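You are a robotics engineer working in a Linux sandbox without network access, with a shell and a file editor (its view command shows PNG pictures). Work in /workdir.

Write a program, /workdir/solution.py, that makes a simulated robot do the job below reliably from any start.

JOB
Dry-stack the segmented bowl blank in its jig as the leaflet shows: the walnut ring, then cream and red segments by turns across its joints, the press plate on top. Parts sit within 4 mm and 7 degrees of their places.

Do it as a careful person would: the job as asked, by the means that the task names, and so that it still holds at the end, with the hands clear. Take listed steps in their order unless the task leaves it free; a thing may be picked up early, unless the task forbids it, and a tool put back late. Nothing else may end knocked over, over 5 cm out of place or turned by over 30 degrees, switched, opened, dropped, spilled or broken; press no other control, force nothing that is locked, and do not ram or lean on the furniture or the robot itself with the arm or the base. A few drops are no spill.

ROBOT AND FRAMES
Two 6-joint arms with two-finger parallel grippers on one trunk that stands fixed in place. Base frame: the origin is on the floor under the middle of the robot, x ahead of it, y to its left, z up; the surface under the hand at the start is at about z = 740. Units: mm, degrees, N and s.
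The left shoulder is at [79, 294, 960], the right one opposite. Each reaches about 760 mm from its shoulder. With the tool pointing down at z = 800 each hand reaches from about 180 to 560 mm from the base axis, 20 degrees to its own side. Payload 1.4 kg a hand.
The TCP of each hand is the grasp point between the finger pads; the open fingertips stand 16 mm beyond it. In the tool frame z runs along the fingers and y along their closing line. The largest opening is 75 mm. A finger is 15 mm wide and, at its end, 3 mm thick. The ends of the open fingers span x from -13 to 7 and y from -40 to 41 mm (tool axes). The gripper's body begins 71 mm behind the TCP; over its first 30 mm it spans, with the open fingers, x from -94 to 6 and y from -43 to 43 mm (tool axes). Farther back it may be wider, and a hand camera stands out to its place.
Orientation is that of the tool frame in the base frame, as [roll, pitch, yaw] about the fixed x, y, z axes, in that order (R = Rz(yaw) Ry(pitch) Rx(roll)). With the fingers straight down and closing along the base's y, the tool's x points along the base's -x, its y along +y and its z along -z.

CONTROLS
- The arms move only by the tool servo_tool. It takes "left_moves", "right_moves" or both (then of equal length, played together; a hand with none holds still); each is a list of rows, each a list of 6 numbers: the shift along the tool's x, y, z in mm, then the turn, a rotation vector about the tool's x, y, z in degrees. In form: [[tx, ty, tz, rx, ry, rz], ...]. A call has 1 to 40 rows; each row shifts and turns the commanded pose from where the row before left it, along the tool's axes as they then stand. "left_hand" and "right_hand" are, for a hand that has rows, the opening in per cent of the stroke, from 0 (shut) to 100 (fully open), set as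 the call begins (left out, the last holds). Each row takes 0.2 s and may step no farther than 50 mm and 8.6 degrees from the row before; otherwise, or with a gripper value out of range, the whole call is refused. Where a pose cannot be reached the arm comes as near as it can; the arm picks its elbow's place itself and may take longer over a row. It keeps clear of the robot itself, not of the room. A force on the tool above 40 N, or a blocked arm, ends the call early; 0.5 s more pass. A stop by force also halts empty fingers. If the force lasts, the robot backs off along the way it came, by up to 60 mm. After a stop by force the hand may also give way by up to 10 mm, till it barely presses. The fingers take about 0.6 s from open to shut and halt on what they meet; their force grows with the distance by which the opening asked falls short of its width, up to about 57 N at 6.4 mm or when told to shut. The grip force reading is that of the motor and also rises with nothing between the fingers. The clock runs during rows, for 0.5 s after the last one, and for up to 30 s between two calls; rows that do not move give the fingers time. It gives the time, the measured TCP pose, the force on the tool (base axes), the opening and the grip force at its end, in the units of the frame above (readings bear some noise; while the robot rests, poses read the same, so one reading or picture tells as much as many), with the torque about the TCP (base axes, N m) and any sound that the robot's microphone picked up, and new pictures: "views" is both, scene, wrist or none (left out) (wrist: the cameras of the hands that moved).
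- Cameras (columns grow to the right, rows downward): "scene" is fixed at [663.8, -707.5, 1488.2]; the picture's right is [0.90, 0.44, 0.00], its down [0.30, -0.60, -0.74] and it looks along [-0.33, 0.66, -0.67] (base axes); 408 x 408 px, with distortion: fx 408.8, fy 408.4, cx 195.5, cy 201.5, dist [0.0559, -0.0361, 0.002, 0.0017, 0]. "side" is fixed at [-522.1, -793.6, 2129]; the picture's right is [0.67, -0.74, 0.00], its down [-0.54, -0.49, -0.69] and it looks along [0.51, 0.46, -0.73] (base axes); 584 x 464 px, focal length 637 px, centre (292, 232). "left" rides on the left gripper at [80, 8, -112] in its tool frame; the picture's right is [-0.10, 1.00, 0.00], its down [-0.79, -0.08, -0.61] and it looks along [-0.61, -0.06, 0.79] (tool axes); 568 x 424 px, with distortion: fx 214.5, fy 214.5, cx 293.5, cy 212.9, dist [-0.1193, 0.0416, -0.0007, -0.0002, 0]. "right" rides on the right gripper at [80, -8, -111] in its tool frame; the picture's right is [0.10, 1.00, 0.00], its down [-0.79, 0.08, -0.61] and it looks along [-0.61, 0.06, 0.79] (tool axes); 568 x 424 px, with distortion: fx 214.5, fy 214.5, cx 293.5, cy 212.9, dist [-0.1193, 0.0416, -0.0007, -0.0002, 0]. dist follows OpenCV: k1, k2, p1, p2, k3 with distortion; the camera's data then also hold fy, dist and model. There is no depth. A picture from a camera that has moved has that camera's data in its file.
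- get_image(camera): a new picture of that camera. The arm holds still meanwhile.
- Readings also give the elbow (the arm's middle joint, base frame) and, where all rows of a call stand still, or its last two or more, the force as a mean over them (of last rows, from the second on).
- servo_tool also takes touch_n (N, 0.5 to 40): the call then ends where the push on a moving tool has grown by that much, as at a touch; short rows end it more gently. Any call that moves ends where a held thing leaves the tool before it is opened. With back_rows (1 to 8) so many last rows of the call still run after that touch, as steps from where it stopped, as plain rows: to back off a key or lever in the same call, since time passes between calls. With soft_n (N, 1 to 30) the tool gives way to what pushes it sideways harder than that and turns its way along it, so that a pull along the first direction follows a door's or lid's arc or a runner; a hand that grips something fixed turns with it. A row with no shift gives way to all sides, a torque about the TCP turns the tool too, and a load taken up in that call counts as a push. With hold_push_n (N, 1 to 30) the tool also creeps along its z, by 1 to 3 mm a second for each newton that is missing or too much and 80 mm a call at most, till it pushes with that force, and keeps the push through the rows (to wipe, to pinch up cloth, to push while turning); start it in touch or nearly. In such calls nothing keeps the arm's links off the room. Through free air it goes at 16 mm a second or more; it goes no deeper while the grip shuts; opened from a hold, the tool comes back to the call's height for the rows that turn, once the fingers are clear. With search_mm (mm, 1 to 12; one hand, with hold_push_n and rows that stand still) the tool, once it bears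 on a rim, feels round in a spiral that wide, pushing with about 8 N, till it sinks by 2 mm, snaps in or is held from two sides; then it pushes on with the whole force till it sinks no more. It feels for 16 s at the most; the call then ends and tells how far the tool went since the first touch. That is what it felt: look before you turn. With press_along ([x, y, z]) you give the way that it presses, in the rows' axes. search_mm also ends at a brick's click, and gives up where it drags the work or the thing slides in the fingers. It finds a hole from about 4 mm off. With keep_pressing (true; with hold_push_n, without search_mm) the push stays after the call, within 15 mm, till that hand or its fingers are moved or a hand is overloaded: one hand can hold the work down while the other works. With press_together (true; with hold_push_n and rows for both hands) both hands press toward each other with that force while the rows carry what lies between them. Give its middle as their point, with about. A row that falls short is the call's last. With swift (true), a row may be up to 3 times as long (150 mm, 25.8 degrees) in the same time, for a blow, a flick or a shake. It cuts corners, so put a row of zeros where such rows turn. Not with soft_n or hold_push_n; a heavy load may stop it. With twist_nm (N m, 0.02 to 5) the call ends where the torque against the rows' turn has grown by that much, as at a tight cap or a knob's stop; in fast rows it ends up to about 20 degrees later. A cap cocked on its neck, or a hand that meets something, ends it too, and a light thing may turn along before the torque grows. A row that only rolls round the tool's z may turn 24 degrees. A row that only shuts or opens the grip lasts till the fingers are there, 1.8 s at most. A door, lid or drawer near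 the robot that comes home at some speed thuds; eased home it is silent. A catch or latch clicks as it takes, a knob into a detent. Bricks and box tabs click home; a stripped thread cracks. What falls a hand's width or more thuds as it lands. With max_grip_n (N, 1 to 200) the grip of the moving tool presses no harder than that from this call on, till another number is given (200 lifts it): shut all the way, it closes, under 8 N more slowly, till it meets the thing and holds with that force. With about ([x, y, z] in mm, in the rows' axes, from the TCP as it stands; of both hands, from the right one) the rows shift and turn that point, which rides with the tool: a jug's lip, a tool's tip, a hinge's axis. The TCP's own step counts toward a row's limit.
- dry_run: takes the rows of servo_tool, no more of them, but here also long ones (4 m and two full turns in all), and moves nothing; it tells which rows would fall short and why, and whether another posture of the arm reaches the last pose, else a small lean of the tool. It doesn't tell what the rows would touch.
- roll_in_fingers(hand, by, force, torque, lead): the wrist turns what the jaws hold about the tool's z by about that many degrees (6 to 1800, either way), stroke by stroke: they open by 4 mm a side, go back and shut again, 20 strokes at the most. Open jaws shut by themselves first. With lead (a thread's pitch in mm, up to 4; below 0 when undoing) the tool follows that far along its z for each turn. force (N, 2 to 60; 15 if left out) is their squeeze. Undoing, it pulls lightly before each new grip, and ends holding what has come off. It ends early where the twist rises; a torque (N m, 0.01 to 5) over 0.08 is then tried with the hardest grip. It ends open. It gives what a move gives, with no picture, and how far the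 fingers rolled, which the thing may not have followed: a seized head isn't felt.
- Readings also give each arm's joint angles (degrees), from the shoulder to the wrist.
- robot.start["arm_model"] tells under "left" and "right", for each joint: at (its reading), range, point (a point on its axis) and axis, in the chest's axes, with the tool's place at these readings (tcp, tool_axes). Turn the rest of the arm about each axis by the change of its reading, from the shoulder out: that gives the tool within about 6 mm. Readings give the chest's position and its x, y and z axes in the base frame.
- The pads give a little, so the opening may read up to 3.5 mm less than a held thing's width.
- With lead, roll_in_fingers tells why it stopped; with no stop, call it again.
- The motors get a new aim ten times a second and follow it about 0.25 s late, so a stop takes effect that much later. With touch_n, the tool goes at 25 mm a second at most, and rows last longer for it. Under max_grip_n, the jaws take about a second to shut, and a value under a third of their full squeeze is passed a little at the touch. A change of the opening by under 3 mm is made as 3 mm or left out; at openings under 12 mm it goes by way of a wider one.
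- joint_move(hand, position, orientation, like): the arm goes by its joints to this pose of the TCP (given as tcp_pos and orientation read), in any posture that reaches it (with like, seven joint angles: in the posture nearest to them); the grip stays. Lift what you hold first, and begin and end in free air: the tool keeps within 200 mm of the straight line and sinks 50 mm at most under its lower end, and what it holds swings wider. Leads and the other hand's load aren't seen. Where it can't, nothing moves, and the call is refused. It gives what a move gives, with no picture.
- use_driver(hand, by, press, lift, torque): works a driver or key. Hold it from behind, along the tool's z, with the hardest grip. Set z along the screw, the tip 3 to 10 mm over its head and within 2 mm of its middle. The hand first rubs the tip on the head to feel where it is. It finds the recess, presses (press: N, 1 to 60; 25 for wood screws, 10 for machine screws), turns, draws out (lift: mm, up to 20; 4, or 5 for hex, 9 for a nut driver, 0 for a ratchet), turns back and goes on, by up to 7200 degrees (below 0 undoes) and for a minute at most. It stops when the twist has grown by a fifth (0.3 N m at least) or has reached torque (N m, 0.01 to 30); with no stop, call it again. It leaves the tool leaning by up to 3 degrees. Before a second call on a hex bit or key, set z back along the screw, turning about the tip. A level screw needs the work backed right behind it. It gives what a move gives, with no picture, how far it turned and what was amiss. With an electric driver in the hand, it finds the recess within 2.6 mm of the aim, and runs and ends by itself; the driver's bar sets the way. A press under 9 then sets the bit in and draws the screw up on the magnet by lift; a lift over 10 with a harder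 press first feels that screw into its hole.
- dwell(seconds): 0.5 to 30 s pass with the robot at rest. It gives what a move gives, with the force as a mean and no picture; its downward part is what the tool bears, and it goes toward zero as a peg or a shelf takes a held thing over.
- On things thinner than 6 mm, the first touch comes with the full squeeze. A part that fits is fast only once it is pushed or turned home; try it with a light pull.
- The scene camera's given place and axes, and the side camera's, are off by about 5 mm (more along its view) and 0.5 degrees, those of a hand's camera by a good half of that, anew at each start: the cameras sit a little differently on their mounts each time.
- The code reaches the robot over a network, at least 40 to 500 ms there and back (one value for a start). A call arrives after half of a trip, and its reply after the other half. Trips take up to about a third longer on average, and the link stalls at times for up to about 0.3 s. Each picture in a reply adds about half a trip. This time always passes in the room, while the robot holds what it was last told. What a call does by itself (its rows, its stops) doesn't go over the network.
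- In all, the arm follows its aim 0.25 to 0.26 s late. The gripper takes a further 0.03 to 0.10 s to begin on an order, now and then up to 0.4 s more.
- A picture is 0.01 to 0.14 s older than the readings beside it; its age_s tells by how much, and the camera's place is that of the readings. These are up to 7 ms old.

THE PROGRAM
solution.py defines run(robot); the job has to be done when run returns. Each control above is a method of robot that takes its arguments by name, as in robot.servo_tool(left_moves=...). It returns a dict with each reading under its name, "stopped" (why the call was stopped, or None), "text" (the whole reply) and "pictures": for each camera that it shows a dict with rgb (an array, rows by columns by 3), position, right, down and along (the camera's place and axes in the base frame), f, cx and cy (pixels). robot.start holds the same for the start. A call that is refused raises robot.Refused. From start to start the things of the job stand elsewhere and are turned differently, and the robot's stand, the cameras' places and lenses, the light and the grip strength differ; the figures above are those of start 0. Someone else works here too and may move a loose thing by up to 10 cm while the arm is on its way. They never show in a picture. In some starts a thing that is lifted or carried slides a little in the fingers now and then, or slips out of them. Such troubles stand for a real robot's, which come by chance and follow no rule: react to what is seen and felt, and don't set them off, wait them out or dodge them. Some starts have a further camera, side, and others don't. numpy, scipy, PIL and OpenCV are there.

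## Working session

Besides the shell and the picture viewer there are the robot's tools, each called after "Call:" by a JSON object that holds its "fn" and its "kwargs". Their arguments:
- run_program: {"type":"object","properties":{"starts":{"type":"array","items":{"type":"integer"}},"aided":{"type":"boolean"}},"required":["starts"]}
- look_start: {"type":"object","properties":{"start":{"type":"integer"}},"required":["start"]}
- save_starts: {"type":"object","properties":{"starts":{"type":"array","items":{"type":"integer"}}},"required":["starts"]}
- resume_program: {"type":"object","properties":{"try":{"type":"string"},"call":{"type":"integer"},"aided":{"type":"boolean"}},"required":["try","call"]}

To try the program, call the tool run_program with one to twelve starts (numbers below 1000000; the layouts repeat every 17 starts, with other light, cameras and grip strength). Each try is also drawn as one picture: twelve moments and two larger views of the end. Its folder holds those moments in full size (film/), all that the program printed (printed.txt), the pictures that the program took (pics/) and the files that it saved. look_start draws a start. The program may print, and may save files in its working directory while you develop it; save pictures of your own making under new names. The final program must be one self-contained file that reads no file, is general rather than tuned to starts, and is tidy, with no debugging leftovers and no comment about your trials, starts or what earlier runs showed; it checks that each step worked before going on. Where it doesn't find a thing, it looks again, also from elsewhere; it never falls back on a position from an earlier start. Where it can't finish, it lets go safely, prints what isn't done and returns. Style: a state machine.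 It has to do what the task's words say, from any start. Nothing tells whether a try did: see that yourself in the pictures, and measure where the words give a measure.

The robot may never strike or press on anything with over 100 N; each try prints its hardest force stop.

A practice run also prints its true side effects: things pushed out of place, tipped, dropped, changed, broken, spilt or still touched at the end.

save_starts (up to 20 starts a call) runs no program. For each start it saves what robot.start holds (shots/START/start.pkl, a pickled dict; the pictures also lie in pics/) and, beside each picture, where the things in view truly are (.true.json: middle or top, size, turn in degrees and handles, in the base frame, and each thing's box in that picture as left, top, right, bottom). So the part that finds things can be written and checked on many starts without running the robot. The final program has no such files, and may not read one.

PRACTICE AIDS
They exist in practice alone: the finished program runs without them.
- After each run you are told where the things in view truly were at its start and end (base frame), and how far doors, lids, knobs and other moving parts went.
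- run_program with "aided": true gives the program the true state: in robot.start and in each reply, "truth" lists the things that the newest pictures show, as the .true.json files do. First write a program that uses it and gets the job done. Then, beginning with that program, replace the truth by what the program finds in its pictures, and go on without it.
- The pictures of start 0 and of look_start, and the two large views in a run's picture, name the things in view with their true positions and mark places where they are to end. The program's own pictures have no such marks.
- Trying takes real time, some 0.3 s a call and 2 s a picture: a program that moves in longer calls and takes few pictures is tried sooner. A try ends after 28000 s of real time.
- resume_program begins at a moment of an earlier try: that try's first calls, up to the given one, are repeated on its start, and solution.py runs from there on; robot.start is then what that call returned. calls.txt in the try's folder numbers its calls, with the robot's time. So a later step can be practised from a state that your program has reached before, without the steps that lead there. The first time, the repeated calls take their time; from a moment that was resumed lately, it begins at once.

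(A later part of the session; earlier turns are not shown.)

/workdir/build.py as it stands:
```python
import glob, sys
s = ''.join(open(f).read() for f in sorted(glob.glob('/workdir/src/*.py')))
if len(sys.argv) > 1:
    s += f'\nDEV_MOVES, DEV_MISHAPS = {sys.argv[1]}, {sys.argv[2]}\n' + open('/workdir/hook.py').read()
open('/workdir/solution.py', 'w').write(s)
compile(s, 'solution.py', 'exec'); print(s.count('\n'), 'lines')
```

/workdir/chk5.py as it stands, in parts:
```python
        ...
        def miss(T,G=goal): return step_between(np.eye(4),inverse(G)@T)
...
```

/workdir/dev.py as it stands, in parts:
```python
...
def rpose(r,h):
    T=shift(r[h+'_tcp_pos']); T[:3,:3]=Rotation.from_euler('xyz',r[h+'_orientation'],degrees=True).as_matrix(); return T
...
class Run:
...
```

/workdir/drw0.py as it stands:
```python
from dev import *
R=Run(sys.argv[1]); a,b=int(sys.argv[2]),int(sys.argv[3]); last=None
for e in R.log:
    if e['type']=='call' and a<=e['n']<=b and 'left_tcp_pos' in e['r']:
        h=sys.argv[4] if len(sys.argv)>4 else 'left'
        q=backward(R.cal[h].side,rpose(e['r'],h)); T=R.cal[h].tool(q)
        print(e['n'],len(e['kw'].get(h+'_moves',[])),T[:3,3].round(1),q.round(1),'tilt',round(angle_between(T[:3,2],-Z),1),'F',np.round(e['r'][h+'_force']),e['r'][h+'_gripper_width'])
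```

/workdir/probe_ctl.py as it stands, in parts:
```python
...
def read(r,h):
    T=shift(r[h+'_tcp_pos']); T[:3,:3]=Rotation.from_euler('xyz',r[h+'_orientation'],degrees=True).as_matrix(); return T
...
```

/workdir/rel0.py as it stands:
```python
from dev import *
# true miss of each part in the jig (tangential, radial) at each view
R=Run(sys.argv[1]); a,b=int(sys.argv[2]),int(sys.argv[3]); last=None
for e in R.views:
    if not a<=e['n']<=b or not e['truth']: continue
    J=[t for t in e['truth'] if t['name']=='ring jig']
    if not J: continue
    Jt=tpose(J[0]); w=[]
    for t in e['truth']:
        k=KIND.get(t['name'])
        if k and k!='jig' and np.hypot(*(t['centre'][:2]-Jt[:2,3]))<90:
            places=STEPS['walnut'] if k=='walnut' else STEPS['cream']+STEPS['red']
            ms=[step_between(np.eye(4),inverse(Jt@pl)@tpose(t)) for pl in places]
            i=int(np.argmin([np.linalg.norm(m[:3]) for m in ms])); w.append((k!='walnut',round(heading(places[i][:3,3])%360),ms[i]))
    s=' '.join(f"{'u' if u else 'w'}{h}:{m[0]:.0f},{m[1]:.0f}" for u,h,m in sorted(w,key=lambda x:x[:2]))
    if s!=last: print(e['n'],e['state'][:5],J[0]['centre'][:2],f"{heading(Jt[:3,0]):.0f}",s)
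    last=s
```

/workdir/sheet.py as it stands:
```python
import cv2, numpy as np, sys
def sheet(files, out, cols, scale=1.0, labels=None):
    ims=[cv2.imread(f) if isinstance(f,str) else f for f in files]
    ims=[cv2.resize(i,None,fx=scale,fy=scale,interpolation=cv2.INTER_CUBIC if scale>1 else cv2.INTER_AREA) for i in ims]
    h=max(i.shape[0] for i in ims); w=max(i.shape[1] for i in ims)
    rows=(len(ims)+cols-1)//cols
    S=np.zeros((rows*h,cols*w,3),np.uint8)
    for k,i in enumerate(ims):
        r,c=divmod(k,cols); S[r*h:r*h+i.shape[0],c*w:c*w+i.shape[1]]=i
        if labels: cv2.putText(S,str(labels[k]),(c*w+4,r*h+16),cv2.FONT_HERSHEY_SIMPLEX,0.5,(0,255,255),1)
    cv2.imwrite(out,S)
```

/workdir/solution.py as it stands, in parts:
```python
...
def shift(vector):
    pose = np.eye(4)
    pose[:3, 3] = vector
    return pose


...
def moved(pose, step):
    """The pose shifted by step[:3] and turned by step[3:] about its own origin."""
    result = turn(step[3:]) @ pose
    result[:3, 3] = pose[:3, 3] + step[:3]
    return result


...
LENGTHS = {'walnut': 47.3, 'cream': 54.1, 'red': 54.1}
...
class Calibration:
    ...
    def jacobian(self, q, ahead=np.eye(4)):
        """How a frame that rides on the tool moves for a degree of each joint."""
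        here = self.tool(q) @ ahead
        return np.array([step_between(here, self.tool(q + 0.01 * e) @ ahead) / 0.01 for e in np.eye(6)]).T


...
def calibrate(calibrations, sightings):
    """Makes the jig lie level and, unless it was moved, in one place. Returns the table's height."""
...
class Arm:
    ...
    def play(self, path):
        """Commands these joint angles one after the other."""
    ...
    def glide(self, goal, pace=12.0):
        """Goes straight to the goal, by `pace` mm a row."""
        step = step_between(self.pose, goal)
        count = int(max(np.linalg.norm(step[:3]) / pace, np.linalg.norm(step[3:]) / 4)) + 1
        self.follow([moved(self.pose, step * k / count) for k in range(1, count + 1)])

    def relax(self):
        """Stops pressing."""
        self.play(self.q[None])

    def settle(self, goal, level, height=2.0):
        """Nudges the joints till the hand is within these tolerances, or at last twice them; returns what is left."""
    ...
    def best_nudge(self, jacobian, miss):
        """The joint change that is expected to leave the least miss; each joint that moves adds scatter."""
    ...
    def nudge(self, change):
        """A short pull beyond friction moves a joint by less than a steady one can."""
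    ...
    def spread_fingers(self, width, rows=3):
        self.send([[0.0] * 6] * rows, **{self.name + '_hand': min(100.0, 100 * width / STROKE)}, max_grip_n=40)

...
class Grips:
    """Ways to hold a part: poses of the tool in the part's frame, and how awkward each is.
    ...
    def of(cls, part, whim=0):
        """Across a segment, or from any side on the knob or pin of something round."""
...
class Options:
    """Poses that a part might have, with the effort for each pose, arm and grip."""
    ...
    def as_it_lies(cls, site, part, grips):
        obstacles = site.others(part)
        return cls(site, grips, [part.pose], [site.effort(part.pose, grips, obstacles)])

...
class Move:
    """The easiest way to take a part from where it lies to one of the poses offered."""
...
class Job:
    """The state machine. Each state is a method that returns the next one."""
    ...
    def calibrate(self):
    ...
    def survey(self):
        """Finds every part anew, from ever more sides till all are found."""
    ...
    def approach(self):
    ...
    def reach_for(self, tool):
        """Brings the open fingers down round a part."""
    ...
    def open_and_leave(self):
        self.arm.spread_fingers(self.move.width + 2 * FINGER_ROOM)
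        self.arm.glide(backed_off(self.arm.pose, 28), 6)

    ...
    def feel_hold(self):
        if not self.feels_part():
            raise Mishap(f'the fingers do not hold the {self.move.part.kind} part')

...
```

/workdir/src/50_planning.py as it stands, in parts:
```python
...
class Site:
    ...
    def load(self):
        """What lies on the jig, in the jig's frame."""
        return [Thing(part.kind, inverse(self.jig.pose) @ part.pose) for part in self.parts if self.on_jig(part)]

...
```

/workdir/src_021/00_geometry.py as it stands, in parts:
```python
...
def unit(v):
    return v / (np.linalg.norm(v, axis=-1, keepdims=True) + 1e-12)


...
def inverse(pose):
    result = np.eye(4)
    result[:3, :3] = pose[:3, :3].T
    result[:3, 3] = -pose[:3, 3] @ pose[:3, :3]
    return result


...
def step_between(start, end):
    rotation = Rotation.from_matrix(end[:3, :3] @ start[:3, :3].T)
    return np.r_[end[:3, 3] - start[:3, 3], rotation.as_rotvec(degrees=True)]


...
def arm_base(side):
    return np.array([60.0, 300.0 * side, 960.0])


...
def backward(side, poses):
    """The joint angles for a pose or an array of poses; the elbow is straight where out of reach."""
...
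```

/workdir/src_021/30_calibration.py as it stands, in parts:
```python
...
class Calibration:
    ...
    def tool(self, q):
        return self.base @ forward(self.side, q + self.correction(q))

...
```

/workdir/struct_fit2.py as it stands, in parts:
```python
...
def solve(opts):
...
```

```bash
cd /workdir && python drw0.py 021_start50 694 724 right; python drw0.py 021_start50 1040 1050 right; python drw0.py 021_start50 62 73 right
```

```text
694 4 [418.4 -43.5 848.6] [  45.8   35.3   90.2   49.6  100.5 -103.5] tilt 9.9 F [1. 1. 0.] 24.0
695 7 [418.9 -41.8 823.5] [  45.9   37.7   92.5   44.6  100.5 -103.5] tilt 10.0 F [-1. -0. -0.] 24.0
696 6 [418.3 -42.9 823.7] [  45.9   37.8   92.3   45.1  100.6 -103.4] tilt 10.0 F [ 0.  1. -0.] 9.6
697 9 [417.3 -43.1 824.5] [  45.8   37.6   92.3   45.5  100.2 -103.7] tilt 9.6 F [-1. -2. -7.] 9.6
698 34 [466.3 -36.4 824.5] [  40.7   54.6   60.4   68.4   96.3 -108.8] tilt 7.5 F [-12.  -6.  -1.] 10.6
699 33 [514.4 -22.5 826.7] [  38.5   71.1   28.    82.4   96.7 -110.9] tilt 6.6 F [1. 5. 2.] 10.2
700 13 [513.  -23.1 826.7] [  38.5   65.7   38.8   75.4   96.7 -111.3] tilt 6.0 F [1. 3. 1.] 9.9
701 5 [511.2 -22.5 826.1] [  38.6   65.4   39.5   75.1   96.4 -111.2] tilt 5.7 F [-5. -3. -1.] 9.9
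702 3 [511.5 -22.  826.1] [  38.6   65.3   39.6   74.9   96.5 -111.2] tilt 5.8 F [2. 1. 0.] 24.0
703 8 [514.8 -18.8 863.1] [  38.7   66.6   28.6   83.4   96.5 -111.3] tilt 5.5 F [-6. -4. -0.] 24.0
704 3 [513.9 -19.1 861.1] [  38.7   66.7   29.    83.3   96.5 -111.3] tilt 5.5 F [0. 0. 1.] 74.9
705 13 [510.  -22.1 879.7] [ 37.7  49.3  57.9  56.1  92.6 -73.6] tilt 14.7 F [-6. -4. -2.] 74.9
707 21 [508.1 -18.9 879.1] [33.  41.  73.5 33.2 91.3  1.4] tilt 30.0 F [-1. -0. -1.] 74.9
709 21 [508.9 -17.8 880.4] [28.  48.8 58.9 55.1 90.  76.6] tilt 15.2 F [-2. -1. -1.] 74.9
711 3 [508.9 -17.4 880.8] [28.  48.9 58.6 55.3 89.9 76.6] tilt 15.2 F [-2. -0. -1.] 23.7
712 40 [509.2 -21.9 850. ] [ 40.2  60.1  45.4  68.5  99.7 -90.1] tilt 9.6 F [10.  8. -0.] 23.7
713 10 [508.9 -23.1 844.9] [  40.1   56.2   54.2   64.7  100.9 -109.5] tilt 10.3 F [ 0. -1.  0.] 23.7
714 0 [509.1 -23.4 844.7] [  40.1   56.2   54.2   64.8  100.8 -109.6] tilt 10.2 F [1. 0. 0.] 23.7
716 4 [506.3 -21.4 849. ] [  40.5   54.    57.5   62.3  101.  -109.6] tilt 10.8 F [ 1.  1. -0.] 23.7
717 7 [507.8 -21.6 823.1] [  40.4   55.7   60.3   57.8  101.  -109.6] tilt 10.8 F [ 2.  1. -0.] 23.7
718 6 [507.5 -21.5 823.2] [  40.4   55.8   60.1   58.1  101.  -109.5] tilt 10.8 F [3. 2. 0.] 9.6
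719 9 [506.5 -21.4 823.7] [  40.4   56.    59.5   58.9  100.8 -109.8] tilt 10.4 F [-8. -9. -7.] 9.6
720 35 [425.2 -35.1 825.2] [  46.4   38.5   91.3   44.   101.8 -104.6] tilt 11.6 F [ 7.  4. -6.] 9.9
721 12 [412.9 -37.3 825.4] [  47.2   36.4   94.6   42.9  101.4 -104. ] tilt 11.2 F [ 4.  3. -7.] 9.9
722 4 [414.1 -36.8 824.5] [  47.2   36.5   94.8   42.3  101.4 -104.1] tilt 11.3 F [-1. -2. -0.] 9.9
723 3 [414.1 -36.7 824.6] [  47.2   36.5   94.7   42.3  101.4 -104.1] tilt 11.3 F [-0. -3. -1.] 23.7
724 8 [415.  -37.8 852.6] [  46.9   34.1   91.6   48.1  101.4 -104.1] tilt 11.2 F [ 0.  0. -1.] 23.7
1040 4 [415.1 -39.8 847.4] [  46.6   37.3   87.2   52.3  100.8 -100.1] tilt 9.9 F [-0. -0. -1.] 23.7
1041 2 [416.1 -38.9 847.5] [  46.6   37.2   87.3   51.8  100.8 -100.1] tilt 10.0 F [ 0.  0. -0.] 23.7
1042 7 [416.4 -36.5 823.8] [  46.8   39.5   89.2   47.5  100.8 -100. ] tilt 10.0 F [2. 2. 0.] 23.7
1043 6 [415.9 -37.  823.9] [ 46.8  39.5  89.3  47.6 100.8 -99.9] tilt 10.0 F [ 2.  2. -0.] 9.6
1044 9 [415.2 -38.2 824.5] [  46.7   39.4   89.1   48.1  100.5 -100. ] tilt 9.6 F [-3. -5. -8.] 9.6
1045 34 [467.4 -32.4 824.9] [  41.3   56.8   56.5   70.7   97.  -105.6] tilt 8.4 F [-14. -10.  -3.] 10.2
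1046 31 [516.8 -14.9 825.7] [  39.6   74.    23.    83.3   98.6 -107.2] tilt 7.9 F [-9. -5.  2.] 9.9
1047 10 [515.7 -15.7 827.4] [  39.6   67.1   36.4   75.    98.5 -107.5] tilt 7.5 F [ 8. 10.  1.] 9.9
1048 5 [514.5 -15.2 826.3] [  39.7   66.6   37.7   74.2   98.4 -107.5] tilt 7.4 F [1. 2. 1.] 9.9
1049 3 [515.  -15.  826.3] [  39.7   66.7   37.4   74.2   98.4 -107.5] tilt 7.4 F [4. 4. 1.] 23.7
1050 8 [516.4 -13.9 856.9] [  39.7   67.5   28.8   81.4   98.4 -107.6] tilt 7.4 F [-2. -1. -0.] 23.7
62 0 [526.2 -18.1 853.1] [31.3 45.9 71.3 30.2 87.  -5.7] tilt 30.6 F [-1.  0. -0.] 24.0
64 4 [526.9 -17.  848.6] [31.3 47.  70.3 30.6 87.  -5.6] tilt 30.1 F [ 2.  1. -0.] 24.0
65 7 [526.9 -17.1 823.1] [31.3 48.7 73.3 25.8 86.9 -5.6] tilt 30.2 F [ 1.  0. -0.] 24.0
66 6 [526.1 -16.2 823.4] [31.4 48.6 73.4 25.9 86.8 -5.6] tilt 30.2 F [4. 1. 0.] 9.6
67 9 [525.1 -17.5 824. ] [31.3 48.5 73.2 26.5 86.7 -5.6] tilt 29.9 F [-4. -2. -7.] 9.6
68 40 [414.7 -43.  825.4] [ 37.2  26.9 109.7  11.3  91.4   0.3] tilt 29.8 F [ 10.   5. -10.] 9.6
69 3 [414.6 -43.4 824.9] [ 37.1  27.  109.7  11.4  91.3   0.3] tilt 29.7 F [ 7.  3. -8.] 9.6
70 10 [408.3 -42.  824.8] [ 37.9  26.4 110.7  11.3  91.7   0.7] tilt 29.5 F [ 4. -1. -7.] 9.6
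71 4 [408.8 -43.  823.7] [ 37.8  26.5 110.7  11.2  91.9   0.8] tilt 29.4 F [-0. -1. -0.] 9.6
72 3 [408.8 -43.  823.7] [ 37.8  26.5 110.7  11.2  91.8   0.7] tilt 29.4 F [-0. -1. -0.] 24.6
73 8 [410.1 -42.4 850.3] [ 37.8  23.6 108.3  16.2  92.    0.8] tilt 29.8 F [-2. -2. -1.] 24.6
```

```bash
cd /workdir && python rel0.py 021_start13 744 770; python rel0.py 021_start16 755 780; python rel0.py 021_start44 711 740;  python rel0.py 021_start47 760 790; for r in 020_start27 020_start30 020_start33 020_start16; do grep draw_jig runs/$r/printed.txt | cut -c1-110; done; grep -h "side effects" runs/01[78]*/*.txt | head -3; ls runs/021_start13
```

```text
744 inspe [436.0, 71.0] -77 w0:-2,1 w45:0,1 w90:1,1 w135:1,0 w180:0,0 w225:1,0 w270:1,-0 w315:1,-2 u23:-1,1 u112:1,2 u158:2,1 u202:2,1 u248:1,0 u292:-1,0 u338:-1,1
769 verif [474.0, 49.0] -76 w0:-1,-0 w45:-1,0 w90:0,0 w135:-0,1 w180:-0,-1 w225:0,-0 w270:1,0 w315:1,-1 u23:-1,-1 u112:-0,1 u158:1,0 u202:1,0 u248:1,0 u292:-0,0 u338:0,-1
755 inspe [427.0, 66.0] -81 w0:0,1 w45:-0,1 w90:-1,1 w135:0,1 w180:0,-0 w225:1,-1 w270:0,-0 w315:-1,-1 u23:-1,1 u112:1,1 u158:1,0 u202:1,-0 u248:1,0 u292:-0,-1 u338:-1,-0
780 verif [452.0, 47.0] -80 w0:0,1 w45:-1,-1 w90:-1,-1 w135:-0,0 w180:-1,-1 w225:-1,-0 w270:-1,-0 w315:-0,0 u23:0,-1 u112:-2,-0 u158:-1,-0 u202:-0,0 u248:0,1 u292:0,1 u338:-1,-0
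711 inspe [412.0, -34.0] 97 w0:-1,1 w45:0,1 w90:2,0 w135:-0,-0 w180:-0,-1 w225:-2,-0 w270:-0,0 w315:-1,1 u23:1,1 u112:1,1 u158:-0,0 u202:0,-1 u248:-0,0 u292:-1,-0 u338:-0,0
736 verif [436.0, -16.0] 94 w0:-1,0 w45:0,1 w90:1,0 w135:-1,-0 w180:-1,0 w225:-0,0 w270:0,0 w315:-1,-0 u23:0,1 u112:-1,2 u158:-0,1 u202:1,-0 u248:1,1 u292:-0,-2 u338:-1,-1
760 inspe [441.0, 80.0] -76 w0:-2,-0 w45:-1,1 w90:0,1 w135:0,-0 w180:1,0 w225:1,-1 w270:1,0 w315:-1,-4 u23:-0,0 u112:0,1 u158:1,1 u202:-0,0 u248:1,0 u292:1,-0 u338:-1,-0
785 verif [481.0, 48.0] -75 w0:-2,-1 w45:-2,0 w90:-1,1 w135:-0,0 w180:1,0 w225:1,-1 w270:1,0 w315:-1,-5 u23:-1,-2 u112:-1,1 u158:-0,1 u202:-0,1 u248:0,-0 u292:2,-1 u338:-1,-2
[69 230s 68c] draw_jig [453.3   1.1] -> [411.2  36.5] at [410.1  39.1 764.6]
[975 2301s 204c] draw_jig [412.2  38.5] -> [427.2  12.5] at [428.   12.2 764.6]
[70 216s 76c] draw_jig [504.7  30.5] -> [435.4  70.5] at [434.   71.4 766.6]
[1460 3113s 270c] draw_jig [436.2  71.3] -> [479.5  46.3] at [477.3  47.  766.2]
[58 179s 89c] draw_jig [480.7  20.6] -> [424.4  53.1] at [447.1 -27.7 766.8]
[74 220s 90c] draw_jig [447.1 -27.7] -> [414.2 -39.7] at [411.3 -40.7 766.6]
[68 200s 101c] draw_jig [482.5  19.3] -> [428.8  64.3] at [427.9  65.2 764.9]
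[855 1632s 210c] draw_jig [429.7  65.4] -> [460.3  39.7] at [457.8  41.7 765.4]
[876 1681s 212c] draw_jig [454.9  44.5] -> [428.9  59.5] at [425.9  62.  765.2]
[1352 2553s 261c] draw_jig [428.2  59.5] -> [455.  37.] at [457.4  35.1 764.9]
[1373 2604s 264c] draw_jig [454.   39.3] -> [431.5  66.1] at [430.1  69.9 765.2]
calls.txt
film
film.png
log.pkl
pics
printed.txt
solution.py
```

```bash
cd /workdir && cat an1.py | head -40; cat > low0.py <<'E'
from dev import *
# the lowering glides: miss before and after
rows=[]
for name in sys.argv[1:]:
    R=Run(name); b=None; prev=None; 
    for i,e in enumerate(R.log):
        if e['type'] in('take_aim','touch_down','state'): b=e['after']; lastt=e['type']; lastn=e['n']
        if e['type']=='call' and e['state'] in('fit_segment',) and b and b['hold'] is not None and e['name']=='servo_tool':
            h='left' if 'left_moves' in e['kw'] else 'right'
            q=backward(R.cal[h].side,rpose(e['r'],h)); T=R.cal[h].tool(q)@b['hold']
            m=step_between(np.eye(4),inverse(b['goal'])@T); n=len(e['kw'][h+'_moves'])
            if prev is not None and n>=5 and np.hypot(*prev[0][:2])<2.5 and prev[0][2]>0.5 and m[2]<prev[0][2]-0.5 and m[2]<3:
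                kind=b['parts'][b['part']][0]
                rad=unit((T[:3,3]-arm_base(R.cal[h].side))*(X+Y)); d=b['goal'][:3,:3]@(m[:3]-prev[0][:3])
                rows.append((name,e['n'],kind,q[2],prev[0][2],m[2],d@rad,d@np.cross(Z,rad),m[0],m[1],e['r'][h+'_force'][2]))
            prev=(m,q)
        elif e['type']=='call': prev=None if e['name']=='servo_tool' else prev
A=np.array([r[3:] for r in rows]); W=np.array([r[2]=='walnut' for r in rows])
print('q2 z0 z1 d_rad d_tan mx my Fz')
for nm,s in(('walnut',W),('upper',~W)):
    for lo,hi in((0,60),(60,75),(75,95),(95,180)):
        k=s&(A[:,0]>=lo)&(A[:,0]<hi)
        if k.any(): print(nm,lo,k.sum(),A[k].mean(0),A[k].std(0)[1:])
for r in rows:
    if np.hypot(r[6],r[7])>2.2: print(r[:3],np.array(r[3:]))
E
python low0.py $(ls runs | grep '^02[01]')
```

```text
from dev import *
R=Run(sys.argv[1]); a,b=int(sys.argv[2]),int(sys.argv[3])
last={}; B=None
for e in R.log:
    if e['type']=='call':
        h=e['kw'].get('hand') or ('left' if 'left_moves' in e['kw'] else 'right')
        if h+'_tcp_pos' not in e['r']: continue
        side=1 if h=='left' else -1
        q=backward(side,rpose(e['r'],h)); T=R.cal[h].tool(q)
        if a<=e['n']<=b:
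            m=step_between(np.eye(4),inverse(B['goal'])@T@B['hold']).round(1) if B and B['hold'] is not None else T[:3,3].round(1)
            print(e['n'],e['state'][:5],len(e['kw'].get(h+'_moves',[])),m,'dq',(q-last.get(h,q)).round(1),'Fz',round(e['r'][h+'_force'][2]),e['r']['stopped'] or '')
        last[h]=q
    elif e['type'] in('take_aim','state','touch_down'):
        B=e['after']
        if a<=e['n']<=b and e['type']!='state':
            V=R.entry(e['n']); k=B['parts'][B['part']][0]; t=tnear(V,k,(T@B['hold'])[:3,3]); J=tnear(V,'jig',T[:3,3]); s=''
            if t and J:
                J=tpose(J); J=J@turn(-45*round(step_between(B['jig'],J)[5]/45)*Z)
                s=step_between(np.eye(4),inverse(J@inverse(B['jig'])@B['goal'])@tpose(t))[[0,1,2,5]].round(1)
            print('   '+e['type'][:5],step_between(np.eye(4),inverse(B['goal'])@T@B['hold']).round(1),'true',s,'q',q.round(0))
q2 z0 z1 d_rad d_tan mx my Fz
walnut 0 22 [57.06  8.86 -0.44  0.31  0.09  0.01 -0.02  1.9 ] [1.23 0.71 0.99 0.47 0.87 0.61 0.95]
walnut 60 51 [65.82  8.93 -0.36  0.56  0.01 -0.04 -0.06  2.04] [0.95 0.29 0.71 0.55 0.84 0.58 1.04]
walnut 75 49 [83.98  9.57 -0.28  1.02 -0.02  0.17 -0.3   2.17] [1.2  0.31 0.84 0.65 1.01 0.89 0.61]
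walnut 95 23 [102.93   9.41  -0.36   1.04  -0.     0.1   -0.7    2.73] [0.87 0.23 0.83 0.49 0.84 0.93 0.97]
upper 0 39 [54.12  4.45 -0.09  0.84 -0.07 -0.04 -0.4   1.68] [1.21 0.39 1.07 0.71 1.16 0.93 1.07]
upper 60 91 [67.78  4.15 -0.07  0.88  0.07 -0.04 -0.09  2.21] [1.15 0.57 1.05 0.61 0.95 1.06 0.92]
upper 75 58 [83.84  4.28  0.01  0.92  0.15  0.35  0.08  2.45] [1.17 0.52 1.05 0.6  0.94 1.06 0.8 ]
upper 95 20 [104.24   4.59  -0.22   0.76   0.18   0.17  -0.53   2.68] [1.09 0.31 0.77 0.77 0.88 0.83 0.61]
('020_start11', 85, 'walnut') [97.23  8.27 -0.54  2.51 -0.32  1.6  -1.2   2.7 ]
('020_start11', 311, 'walnut') [83.6   9.27 -0.68  2.38 -0.98  2.3  -0.5   1.8 ]
('020_start11', 392, 'cream') [74.62  3.3  -0.57  2.01 -1.04 -0.01  1.77  2.8 ]
('020_start11', 429, 'cream') [66.18  5.    2.6   3.27  1.53  2.56 -2.38  1.8 ]
('020_start11', 595, 'red') [48.41  5.99 -0.06  3.   -0.66 -1.94 -2.47  0.7 ]
('020_start11', 893, 'red') [77.77  2.59  0.05  2.39  0.28 -0.01  1.63  3.8 ]
('020_start11', 897, 'red') [78.42  4.33  0.93  2.25  0.39  0.33  1.93  2.9 ]
('020_start14', 411, 'cream') [59.95  4.82 -0.14  3.08 -1.38 -1.09 -3.18  1.7 ]
('020_start16', 189, 'walnut') [85.54  7.47  0.64  2.35  0.09  1.69 -0.86  2.8 ]
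('020_start16', 755, 'red') [76.32  2.87 -0.2   2.44 -0.1   2.   -0.3   2.7 ]
('020_start30', 99, 'walnut') [98.95  9.62 -0.07  2.88  0.28 -0.38 -2.96  1.1 ]
('020_start30', 526, 'cream') [65.39  2.87  0.86  2.44 -0.89 -2.18 -0.21  0.8 ]
('020_start30', 733, 'red') [98.95  3.71 -0.46  2.1  -1.25 -1.79 -1.78  1.9 ]
('020_start30', 866, 'cream') [71.07  4.34 -0.15  2.3  -0.57 -2.62 -0.48  1.  ]
('020_start30', 1306, 'cream') [71.97  3.24  0.51  2.18  0.42  1.3   1.31  4.  ]
('020_start33', 732, 'red') [75.11  3.54  1.55  2.09 -0.75  1.96  1.47  3.4 ]
('020_start4', 766, 'red') [89.31  3.26 -0.15  2.15  0.96  1.74  0.49  1.6 ]
('021_start13', 353, 'cream') [71.94  5.09  0.01  3.06 -1.15 -0.4  -3.48  1.7 ]
('021_start13', 613, 'red') [53.41  4.62 -0.02  2.88  0.22  2.19 -1.39  0.3 ]
('021_start13', 620, 'red') [52.47  5.04 -0.23  2.18  0.63  2.47 -0.69  4.  ]
('021_start18', 74, 'walnut') [111.48  10.7   -0.44   2.46  -0.16  -0.06  -2.69   3.  ]
('021_start31', 457, 'cream') [88.48  4.75  0.73  3.24  0.56  1.65 -2.53  1.9 ]
('021_start34', 130, 'walnut') [79.97  9.1  -0.42  2.45  0.1  -1.66 -1.25  2.  ]
('021_start34', 479, 'cream') [41.1   3.11 -0.25  2.19  1.44 -2.16 -1.6   3.4 ]
('021_start34', 577, 'red') [63.75  6.3  -0.75  2.54 -0.48 -2.06 -1.49  1.4 ]
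('021_start44', 137, 'walnut') [68.    9.01  0.15  2.99 -0.29  2.16 -2.12  1.1 ]
('021_start44', 528, 'cream') [58.17  4.91 -0.18  2.1   1.32  2.02  1.59  2.6 ]
('021_start47', 416, 'cream') [65.28  6.64 -0.38  5.12 -1.02 -0.02 -4.96  0.9 ]
('021_start50', 105, 'walnut') [85.04 10.19 -0.26  4.39  0.37  0.84 -3.91  1.6 ]
('021_start50', 466, 'cream') [70.68  6.23 -0.11  2.31 -0.06  1.65  0.81  4.6 ]
('021_start50', 473, 'cream') [70.93  4.28  0.23  2.57 -0.13  2.31  1.2   4.  ]
('021_start50', 1014, 'red') [68.49  3.73 -0.21  2.61 -1.05 -1.87  2.03  2.7 ]
```

```bash
cd /workdir && cat aim3.py; python aim3.py 021_start47 414 421; python aim3.py 021_start50 103 106; python aim3.py 021_start13 351 354;python aim3.py 021_start31 455 458
```

```text
from dev import *
# commanded joint angles (integrated from the rows) against the measured ones
R=Run(sys.argv[1]); a,b=int(sys.argv[2]),int(sys.argv[3]); cmd={h:rpose(R.start,h) for h in('left','right')}; last={}
for e in R.log:
    if e['type']!='call': continue
    h=e['kw'].get('hand') or ('left' if 'left_moves' in e['kw'] else 'right'); side=1 if h=='left' else -1
    qs=[]
    if e['name']=='joint_move':
        cmd[h]=rpose({h+'_tcp_pos':e['kw']['position'],h+'_orientation':e['kw']['orientation']},h)
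    else:
        for row in e['kw'][h+'_moves']:
            cmd[h]=cmd[h]@moved(np.eye(4),np.array(row)); qs.append(backward(side,cmd[h]))
    q=backward(side,rpose(e['r'],h))
    if a<=e['n']<=b:
        f=lambda v:' '.join(f'{x:5.2f}' for x in v[1:4])
        print(e['n'],e['name'][:5],len(qs),'t',e['r']['time_s'],'| pull',f(qs[0]-last[h]) if len(qs)==2 else ' '*17,'| end-start',f(backward(side,cmd[h])-last[h]),'| got',f(q-last[h]),'| q-cmd',f(q-backward(side,cmd[h])),'F',np.round(e['r'][h+'_force']))
    last[h]=q
414 servo 2 t 936.9 | pull -0.16 -0.20  1.23 | end-start -0.16 -0.20  0.21 | got -0.03 -0.04  0.35 | q-cmd  0.13  0.16  0.14 F [ 2.  1. -0.]
416 servo 8 t 940.0 | pull                   | end-start  1.82 -1.22 -0.35 | got  1.77 -1.93 -0.20 | q-cmd -0.05 -0.71  0.15 F [2. 2. 1.]
417 servo 5 t 941.8 | pull                   | end-start -0.94  0.08  1.47 | got -0.61  0.54  1.80 | q-cmd  0.33  0.46  0.33 F [-4. -4. -1.]
418 servo 2 t 943.0 | pull -0.16 -0.20 -2.47 | end-start -0.16 -0.20 -0.78 | got -0.03 -0.03 -0.84 | q-cmd  0.13  0.17 -0.06 F [0. 0. 0.]
420 servo 6 t 945.7 | pull                   | end-start  0.79 -0.02 -0.91 | got  0.41  0.00 -0.25 | q-cmd -0.38  0.02  0.65 F [-0. -0.  2.]
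421 servo 1 t 946.7 | pull                   | end-start -0.16 -0.20 -0.00 | got -0.01 -0.07  0.09 | q-cmd  0.15  0.13  0.09 F [-3. -2.  0.]
103 servo 2 t 308.3 | pull -0.16 -0.20 -2.49 | end-start -0.16 -0.20 -0.71 | got -0.07  0.07 -0.67 | q-cmd  0.09  0.27  0.03 F [-3.  4.  0.]
105 servo 9 t 311.7 | pull                   | end-start  2.04 -0.11 -1.83 | got  1.56 -0.20 -1.89 | q-cmd -0.48 -0.09 -0.06 F [-0.  1.  2.]
106 servo 6 t 313.7 | pull                   | end-start -1.13 -0.91  2.66 | got -1.01 -0.71  2.72 | q-cmd  0.12  0.20  0.06 F [ 0. -2. -1.]
351 servo 2 t 692.8 | pull -0.16 -0.20 -1.33 | end-start -0.16 -0.20 -0.25 | got -0.05  0.05 -0.36 | q-cmd  0.11  0.25 -0.10 F [-0. -1. -1.]
353 servo 7 t 695.2 | pull                   | end-start  1.50 -0.93 -0.28 | got  0.94 -0.71 -0.57 | q-cmd -0.56  0.22 -0.30 F [-1. -1.  2.]
354 servo 5 t 696.8 | pull                   | end-start -0.50 -0.75  1.90 | got -0.19 -0.67  2.08 | q-cmd  0.31  0.08  0.18 F [-1. -1. -1.]
455 servo 2 t 906.4 | pull -0.16 -0.20  1.62 | end-start -0.16 -0.20  0.40 | got -0.02  0.07  0.40 | q-cmd  0.14  0.27  0.00 F [-1.  1.  0.]
457 servo 7 t 908.6 | pull                   | end-start  1.66 -0.64 -0.73 | got  0.99 -0.74 -0.40 | q-cmd -0.67 -0.10  0.33 F [1. 1. 2.]
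458 servo 5 t 910.2 | pull                   | end-start -0.42 -0.64  1.50 | got -0.05 -0.31  1.53 | q-cmd  0.37  0.33  0.03 F [ 2. -0. -1.]
```

```bash
cd /workdir && cat > probe_low.py <<'E'

import pickle
def descend(arm, goal, fixed=(), pace=3, nolead=()):
    J = arm.calibration.jacobian(arm.q); miss = step_between(arm.pose, goal)
    if not fixed and not nolead:
        arm.glide(goal, pace); return
    w = 1 / np.array([0.6, 0.6, 0.6, 1, 1, 1.5]); use = np.array([k not in fixed for k in range(6)], float)
    C = J * use * w[:, None]
    change = np.linalg.solve(C.T @ C + 0.05 * np.eye(6), C.T @ (miss * w))
    n = int(np.linalg.norm(miss[:3]) / pace) + 1
    path = arm.q + np.outer(np.arange(1, n + 1) / n, change)
    lead = (arm.FRICTION + arm.drag) * np.clip(change / 0.3, -1, 1)
    for k in nolead: lead[k] = 0
    ahead = path + lead
    arm.play(np.vstack([ahead, ahead[-1], ahead[-1], path[-1]]))
STRATS = {'a6': (-6, ()), 'a2': (-2, ()), 'e2': (-2, (2,)), 'e4': (-4, (2,)), 'f3': (-3, (0, 2, 4, 5))}
def run(robot):
    job = Job(robot); out = []
    try:
        job.calibrate(); job.survey(); site = job.site
        for part in [p for p in site.parts if p.kind in LENGTHS and p.tilt < 3][::-1][:13]:
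            start = Options.as_it_lies(site, part, Grips.of(part))
            job.move = Move(part, start, start)
            if not job.move.cost < 12: continue
            try:
                if job.approach() != job.grip: continue
                arm = job.arm; tool = part.pose @ job.move.grip
                job.reach_for(tool); arm.spread_fingers(0, rows=6); job.feel_hold()
                arm.glide(shift(-4 * Z) @ arm.pose, 3); arm.relax(); rest = arm.pose
                for rep in range(2):
                    for name, (depth, fixed) in STRATS.items():
                        above = shift(4.5 * Z) @ rest
                        arm.glide(above, 4); m0 = arm.settle(above, 0.7); q0 = arm.q
                        descend(arm, shift(depth * Z) @ rest, fixed)
                        m1 = step_between(rest, arm.pose); q1 = arm.q
                        arm.relax(); m2 = step_between(rest, arm.pose)
                        out.append(dict(name=name, arm=arm.name, rest=rest, q0=q0, q1=q1, m0=-m0, m1=m1, m2=m2))
                job.open_and_leave()
            except Mishap as m:
                print(m); job.open_and_leave()
    finally:
        pickle.dump(out, open('low.pkl', 'wb')); print(len(out))
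E
python build.py && cat probe_low.py >> solution.py
```

```text
2066 lines
```

Call:
{"fn": "run_program", "kwargs": {"starts": [13,16,5,0], "aided": true}}

```text
start 13: the program ran to its end; ended at 1251 s after 815 calls; force stops 0; side effects: none; picture: runs/022_start13/film.png
truly, at the start (base frame, mm): ring jig middle [504.0, 32.0, 779.0], turned -78.0 degrees; walnut segment middle [347.0, 233.0, 758.0], turned -48.0 degrees; walnut segment middle [377.0, 375.0, 758.0], turned -96.0 degrees; walnut segment middle [374.0, 440.0, 758.0], turned -95.0 degrees; walnut segment middle [415.0, 229.0, 758.0], turned 36.0 degrees; walnut segment middle [422.0, 343.0, 758.0], turned -94.0 degrees; walnut segment middle [435.0, 423.0, 758.0], turned 83.0 degrees; walnut segment middle [475.0, 245.0, 758.0], turned -93.0 degrees; walnut segment middle [547.0, 212.0, 758.0], turned -69.0 degrees; maple segment middle [369.0, -232.0, 758.0], turned -63.0 degrees; padauk segment middle [354.0, -309.0, 758.0], turned 158.0 degrees; maple segment middle [459.0, -206.0, 758.0], turned -84.0 degrees; padauk segment middle [469.0, -279.0, 758.0], turned -131.0 degrees; maple segment middle [523.0, -206.0, 758.0], turned -96.0 degrees; padauk segment middle [465.0, -413.0, 749.0], turned -68.0 degrees; maple segment middle [587.0, -206.0, 758.0], turned -95.0 degrees
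truly, at the end (base frame, mm): ring jig middle [504.0, 32.0, 779.0], turned -78.0 degrees; walnut segment middle [351.0, 232.0, 758.0], turned -48.0 degrees; walnut segment middle [377.0, 375.0, 758.0], turned -96.0 degrees; walnut segment middle [375.0, 440.0, 758.0], turned -96.0 degrees; walnut segment middle [418.0, 227.0, 758.0], turned 36.0 degrees; walnut segment middle [422.0, 343.0, 758.0], turned -94.0 degrees; walnut segment middle [435.0, 423.0, 758.0], turned 83.0 degrees; walnut segment middle [478.0, 245.0, 758.0], turned -94.0 degrees; walnut segment middle [546.0, 211.0, 758.0], turned -69.0 degrees; maple segment middle [371.0, -232.0, 758.0], turned -63.0 degrees; padauk segment middle [356.0, -310.0, 758.0], turned 159.0 degrees; maple segment middle [464.0, -206.0, 758.0], turned -84.0 degrees; padauk segment middle [473.0, -279.0, 758.0], turned -131.0 degrees; maple segment middle [524.0, -206.0, 758.0], turned -96.0 degrees; padauk segment middle [467.0, -413.0, 749.0], turned -69.0 degrees; maple segment middle [596.0, -208.0, 758.0], turned -96.0 degrees
130

start 16: the program ran to its end; ended at 1113 s after 718 calls; force stops 0; side effects: none; picture: runs/022_start16/film.png
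truly, at the start (base frame, mm): ring jig middle [480.0, 22.0, 779.0], turned -90.0 degrees; walnut segment middle [369.0, 217.0, 758.0], turned -90.0 degrees; walnut segment middle [371.0, 307.0, 758.0], turned -96.0 degrees; walnut segment middle [361.0, 430.0, 758.0], turned 149.0 degrees; walnut segment middle [437.0, 195.0, 758.0], turned 66.0 degrees; walnut segment middle [431.0, 306.0, 758.0], turned -88.0 degrees; walnut segment middle [432.0, 396.0, 758.0], turned -94.0 degrees; walnut segment middle [494.0, 215.0, 758.0], turned -87.0 degrees; walnut segment middle [589.0, 184.0, 758.0], turned 13.0 degrees; maple segment middle [398.0, -217.0, 758.0], turned 22.0 degrees; padauk segment middle [395.0, -318.0, 758.0], turned 110.0 degrees; maple segment middle [456.0, -188.0, 758.0], turned -80.0 degrees; padauk segment middle [479.0, -306.0, 758.0], turned -81.0 degrees; maple segment middle [520.0, -183.0, 758.0], turned -92.0 degrees; padauk segment middle [580.0, -355.0, 753.0], turned -172.0 degrees; maple segment middle [589.0, -152.0, 758.0], turned 91.0 degrees
truly, at the end (base frame, mm): ring jig middle [480.0, 22.0, 779.0], turned -90.0 degrees; walnut segment middle [369.0, 217.0, 758.0], turned -90.0 degrees; walnut segment middle [371.0, 307.0, 758.0], turned -96.0 degrees; walnut segment middle [366.0, 432.0, 758.0], turned 149.0 degrees; walnut segment middle [438.0, 195.0, 758.0], turned 67.0 degrees; walnut segment middle [435.0, 306.0, 758.0], turned -88.0 degrees; walnut segment middle [435.0, 396.0, 758.0], turned -94.0 degrees; walnut segment middle [494.0, 214.0, 758.0], turned -87.0 degrees; walnut segment middle [592.0, 183.0, 758.0], turned 13.0 degrees; maple segment middle [401.0, -217.0, 758.0], turned 22.0 degrees; padauk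 segment middle [399.0, -318.0, 758.0], turned 111.0 degrees; maple segment middle [461.0, -187.0, 758.0], turned -80.0 degrees; padauk segment middle [483.0, -306.0, 758.0], turned -81.0 degrees; maple segment middle [523.0, -184.0, 758.0], turned -92.0 degrees; padauk segment middle [580.0, -356.0, 753.0], turned -174.0 degrees; maple segment middle [594.0, -152.0, 758.0], turned 90.0 degrees
120

start 5: the program ran to its end; ended at 1247 s after 761 calls; force stops 0; side effects: none; picture: runs/022_start5/film.png
truly, at the start (base frame, mm): ring jig middle [430.0, 122.0, 779.0], turned -90.0 degrees; walnut segment middle [302.0, 282.0, 758.0], turned 125.0 degrees; walnut segment middle [321.0, 399.0, 758.0], turned -99.0 degrees; walnut segment middle [328.0, 531.0, 758.0], turned 138.0 degrees; walnut segment middle [373.0, 273.0, 758.0], turned -126.0 degrees; walnut segment middle [376.0, 411.0, 758.0], turned 48.0 degrees; walnut segment middle [400.0, 491.0, 758.0], turned -47.0 degrees; walnut segment middle [440.0, 301.0, 758.0], turned -90.0 degrees; walnut segment middle [515.0, 292.0, 758.0], turned 174.0 degrees; maple segment middle [343.0, -93.0, 758.0], turned -84.0 degrees; padauk segment middle [318.0, -156.0, 758.0], turned 4.0 degrees; maple segment middle [407.0, -92.0, 758.0], turned -83.0 degrees; padauk segment middle [417.0, -233.0, 758.0], turned 59.0 degrees; maple segment middle [471.0, -92.0, 758.0], turned -95.0 degrees; padauk segment middle [476.0, -215.0, 758.0], turned -90.0 degrees; maple segment middle [567.0, -50.0, 758.0], turned -153.0 degrees
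truly, at the end (base frame, mm): ring jig middle [430.0, 122.0, 779.0], turned -90.0 degrees; walnut segment middle [307.0, 281.0, 758.0], turned 126.0 degrees; walnut segment middle [321.0, 399.0, 758.0], turned -99.0 degrees; walnut segment middle [331.0, 535.0, 758.0], turned 137.0 degrees; walnut segment middle [373.0, 273.0, 758.0], turned -126.0 degrees; walnut segment middle [378.0, 413.0, 758.0], turned 47.0 degrees; walnut segment middle [403.0, 494.0, 758.0], turned -46.0 degrees; walnut segment middle [442.0, 301.0, 758.0], turned -89.0 degrees; walnut segment middle [515.0, 292.0, 758.0], turned 174.0 degrees; maple segment middle [346.0, -92.0, 758.0], turned -85.0 degrees; padauk segment middle [318.0, -155.0, 758.0], turned 4.0 degrees; maple segment middle [408.0, -91.0, 758.0], turned -82.0 degrees; padauk segment middle [418.0, -234.0, 758.0], turned 59.0 degrees; maple segment middle [474.0, -91.0, 758.0], turned -95.0 degrees; padauk segment middle [481.0, -214.0, 758.0], turned -90.0 degrees; maple segment middle [569.0, -49.0, 758.0], turned -153.0 degrees
130

start 0: the program ran to its end; ended at 1280 s after 778 calls; force stops 0; side effects: none; picture: runs/022_start0/film.png
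truly, at the start (base frame, mm): ring jig middle [455.0, 64.0, 779.0], turned -30.0 degrees; walnut segment middle [319.0, 264.0, 758.0], turned 85.0 degrees; walnut segment middle [331.0, 390.0, 758.0], turned -93.0 degrees; walnut segment middle [320.0, 512.0, 758.0], turned -50.0 degrees; walnut segment middle [394.0, 302.0, 758.0], turned -92.0 degrees; walnut segment middle [370.0, 385.0, 758.0], turned -89.0 degrees; walnut segment middle [383.0, 509.0, 758.0], turned 55.0 degrees; walnut segment middle [444.0, 302.0, 758.0], turned 85.0 degrees; walnut segment middle [517.0, 281.0, 758.0], turned -143.0 degrees; maple segment middle [315.0, -212.0, 758.0], turned 33.0 degrees; padauk segment middle [311.0, -303.0, 758.0], turned -121.0 degrees; maple segment middle [406.0, -183.0, 758.0], turned 166.0 degrees; padauk segment middle [391.0, -356.0, 749.0], turned -89.0 degrees; maple segment middle [473.0, -156.0, 758.0], turned -96.0 degrees; padauk segment middle [473.0, -260.0, 758.0], turned -89.0 degrees; maple segment middle [537.0, -156.0, 758.0], turned -95.0 degrees
truly, at the end (base frame, mm): ring jig middle [455.0, 64.0, 779.0], turned -30.0 degrees; walnut segment middle [323.0, 263.0, 758.0], turned 84.0 degrees; walnut segment middle [331.0, 390.0, 758.0], turned -93.0 degrees; walnut segment middle [321.0, 513.0, 758.0], turned -51.0 degrees; walnut segment middle [394.0, 302.0, 758.0], turned -92.0 degrees; walnut segment middle [370.0, 385.0, 758.0], turned -89.0 degrees; walnut segment middle [383.0, 509.0, 758.0], turned 54.0 degrees; walnut segment middle [447.0, 301.0, 758.0], turned 85.0 degrees; walnut segment middle [517.0, 281.0, 758.0], turned -144.0 degrees; maple segment middle [317.0, -212.0, 758.0], turned 34.0 degrees; padauk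 segment middle [311.0, -304.0, 758.0], turned -121.0 degrees; maple segment middle [409.0, -182.0, 758.0], turned 166.0 degrees; padauk segment middle [394.0, -356.0, 749.0], turned -89.0 degrees; maple segment middle [475.0, -155.0, 758.0], turned -96.0 degrees; padauk segment middle [477.0, -260.0, 758.0], turned -89.0 degrees; maple segment middle [541.0, -156.0, 758.0], turned -94.0 degrees
130
```

```bash
cd /workdir && cat > low1.py <<'E'
from dev import *
D=[d for f in glob.glob(f'runs/{sys.argv[1]}_*/low.pkl') for d in pickle.load(open(f,'rb'))]
for nm in dict.fromkeys(d['name'] for d in D):
  for lo,hi in((0,70),(70,180)):
    A=[]
    for d in D:
        if d['name']!=nm or not lo<=d['q0'][2]<hi: continue
        rad=unit((d['rest'][:3,3]-arm_base(1 if d['arm']=='left' else -1))*(X+Y)); tan=np.cross(Z,rad)
        A.append([d['m0'][:3]@rad,d['m0'][:3]@tan,d['m0'][2],d['m2'][:3]@rad,d['m2'][:3]@tan,d['m2'][2],np.linalg.norm(d['m2'][3:]),np.hypot(*d['m2'][:2]),(d['m2']-d['m0'])[:3]@rad])
    A=np.array(A); print(nm,lo,len(A),'mean',A.mean(0),'sd',A.std(0),'max lat %.1f z %.1f'%(A[:,7].max(),A[:,5].max()),'>1.6: %.2f'%(A[:,7]>1.6).mean())
E
python low1.py 022
```

```text
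a6 0 12 mean [ 0.14 -0.05 -0.53  0.99 -0.34 -0.2   0.43  1.35  0.85] sd [0.3  0.28 1.16 1.23 0.59 1.92 0.34 1.07 1.3 ] max lat 4.6 z 4.7 >1.6: 0.25
a6 70 90 mean [-0.02 -0.01 -0.73  0.63 -0.08 -0.02  0.26  1.02  0.65] sd [0.39 0.27 0.84 0.83 0.5  0.26 0.14 0.56 0.83] max lat 2.4 z 0.5 >1.6: 0.17
a2 0 12 mean [ 0.02 -0.1   0.1   0.18 -0.2  -0.18  0.32  1.08  0.16] sd [0.39 0.29 1.67 0.98 0.82 1.02 0.19 0.74 1.14] max lat 3.0 z 1.0 >1.6: 0.25
a2 70 90 mean [ 0.03  0.06 -0.6   0.74 -0.02  0.07  0.28  1.18  0.71] sd [0.31 0.29 1.09 1.06 0.49 0.23 0.15 0.73 1.1 ] max lat 4.0 z 0.6 >1.6: 0.24
e2 0 12 mean [-0.16 -0.11 -0.88  0.47 -0.24 -0.4   0.45  1.14  0.63] sd [0.47 0.27 1.09 0.98 0.64 1.05 0.25 0.59 0.87] max lat 2.5 z 0.4 >1.6: 0.17
e2 70 90 mean [-0.03 -0.02 -0.42  1.01  0.    0.18  0.36  1.44  1.04] sd [0.35 0.28 1.   1.29 0.49 0.35 0.2  0.93 1.32] max lat 4.5 z 2.4 >1.6: 0.39
e4 0 12 mean [-0.03 -0.22 -1.21  1.64  0.17 -0.14  0.55  1.94  1.66] sd [0.28 0.28 1.07 1.4  0.84 1.19 0.37 1.26 1.48] max lat 4.5 z 2.1 >1.6: 0.42
e4 70 90 mean [ 0.03 -0.02 -0.63  1.16 -0.08  0.02  0.36  1.43  1.13] sd [0.34 0.24 1.03 1.2  0.46 0.27 0.18 0.97 1.27] max lat 4.3 z 0.4 >1.6: 0.41
f3 0 12 mean [-0.08  0.11 -1.17  0.97 -0.06  0.12  0.53  1.55  1.05] sd [0.44 0.25 0.55 1.3  0.51 0.28 0.3  0.7  1.24] max lat 2.7 z 0.8 >1.6: 0.50
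f3 70 90 mean [-0.02 -0.01 -0.6   1.03 -0.08  0.02  0.36  1.25  1.05] sd [0.34 0.27 1.03 1.03 0.42 0.25 0.22 0.87 1.13] max lat 4.0 z 0.7 >1.6: 0.29
```

```bash
cd /workdir && python - <<'E'
s=open('probe_low.py').read()
a=s.index('STRATS'); b=s.index('def run')
s=s[:a]+'''
def settle2(arm, goal, level, height, above):
    weights = 1 / np.array([level, level, height, 1.0, 1.0, 1.5]); n = 0
    for slack in (1, 1, 1, 1.2, 1.4, 1.6, 1.8, 2, 2):
        J = arm.calibration.jacobian(arm.q); ez = np.eye(6)[2]
        S = np.eye(6) - np.outer(J[:, 1] / J[2, 1] - ez, ez)
        miss = S @ step_between(arm.pose, goal) + above * ez
        if max(np.hypot(*miss[:2]) / level, abs(miss[2]) / height, np.linalg.norm(miss[3:]) / 2) < slack: break
        arm.nudge(arm.best_nudge(S @ J * weights[:, None], miss * weights)); n += 1
    return miss, n
def sink(arm, depth):
    J = arm.calibration.jacobian(arm.q); e = np.eye(6)[1]
    change = -depth / J[2, 1] * e; n = int(depth / 3) + 1
    path = arm.q + np.outer(np.arange(1, n + 1) / n, change) + (arm.FRICTION + arm.drag) * e
    arm.play(np.vstack([path, path[-1], path[-1]]))
STRATS = {'s45_3': (4.5, 2.0, 3), 's25_2': (2.5, 1.3, 2), 's45_6': (4.5, 2.0, 6), 's30_1': (3.0, 1.5, 1)}
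'''+s[b:]
a=s.index('                    for name, (depth'); b=s.index('                        m1 =')
s=s[:a]+'''                    for name, (h, tol, over) in STRATS.items():
                        J = arm.calibration.jacobian(arm.q)
                        arm.glide(moved(rest, J[:, 1] / J[2, 1] * h), 4); m0, nn = settle2(arm, rest, 0.6, tol, h); q0 = arm.q
                        z0 = (arm.pose - rest)[2, 3]; m0[2] = -z0
                        sink(arm, max(z0, 0) + over)
'''+s[b:]
s=s.replace('m2=m2)','m2=m2, nn=nn)').replace('[::-1][:13]','[::-1][:14]')
open('probe_low2.py','w').write(s)
E
python build.py && cat probe_low2.py >> solution.py && python -c "compile(open('solution.py').read(),'s','exec')"
```

```text
2066 lines
```

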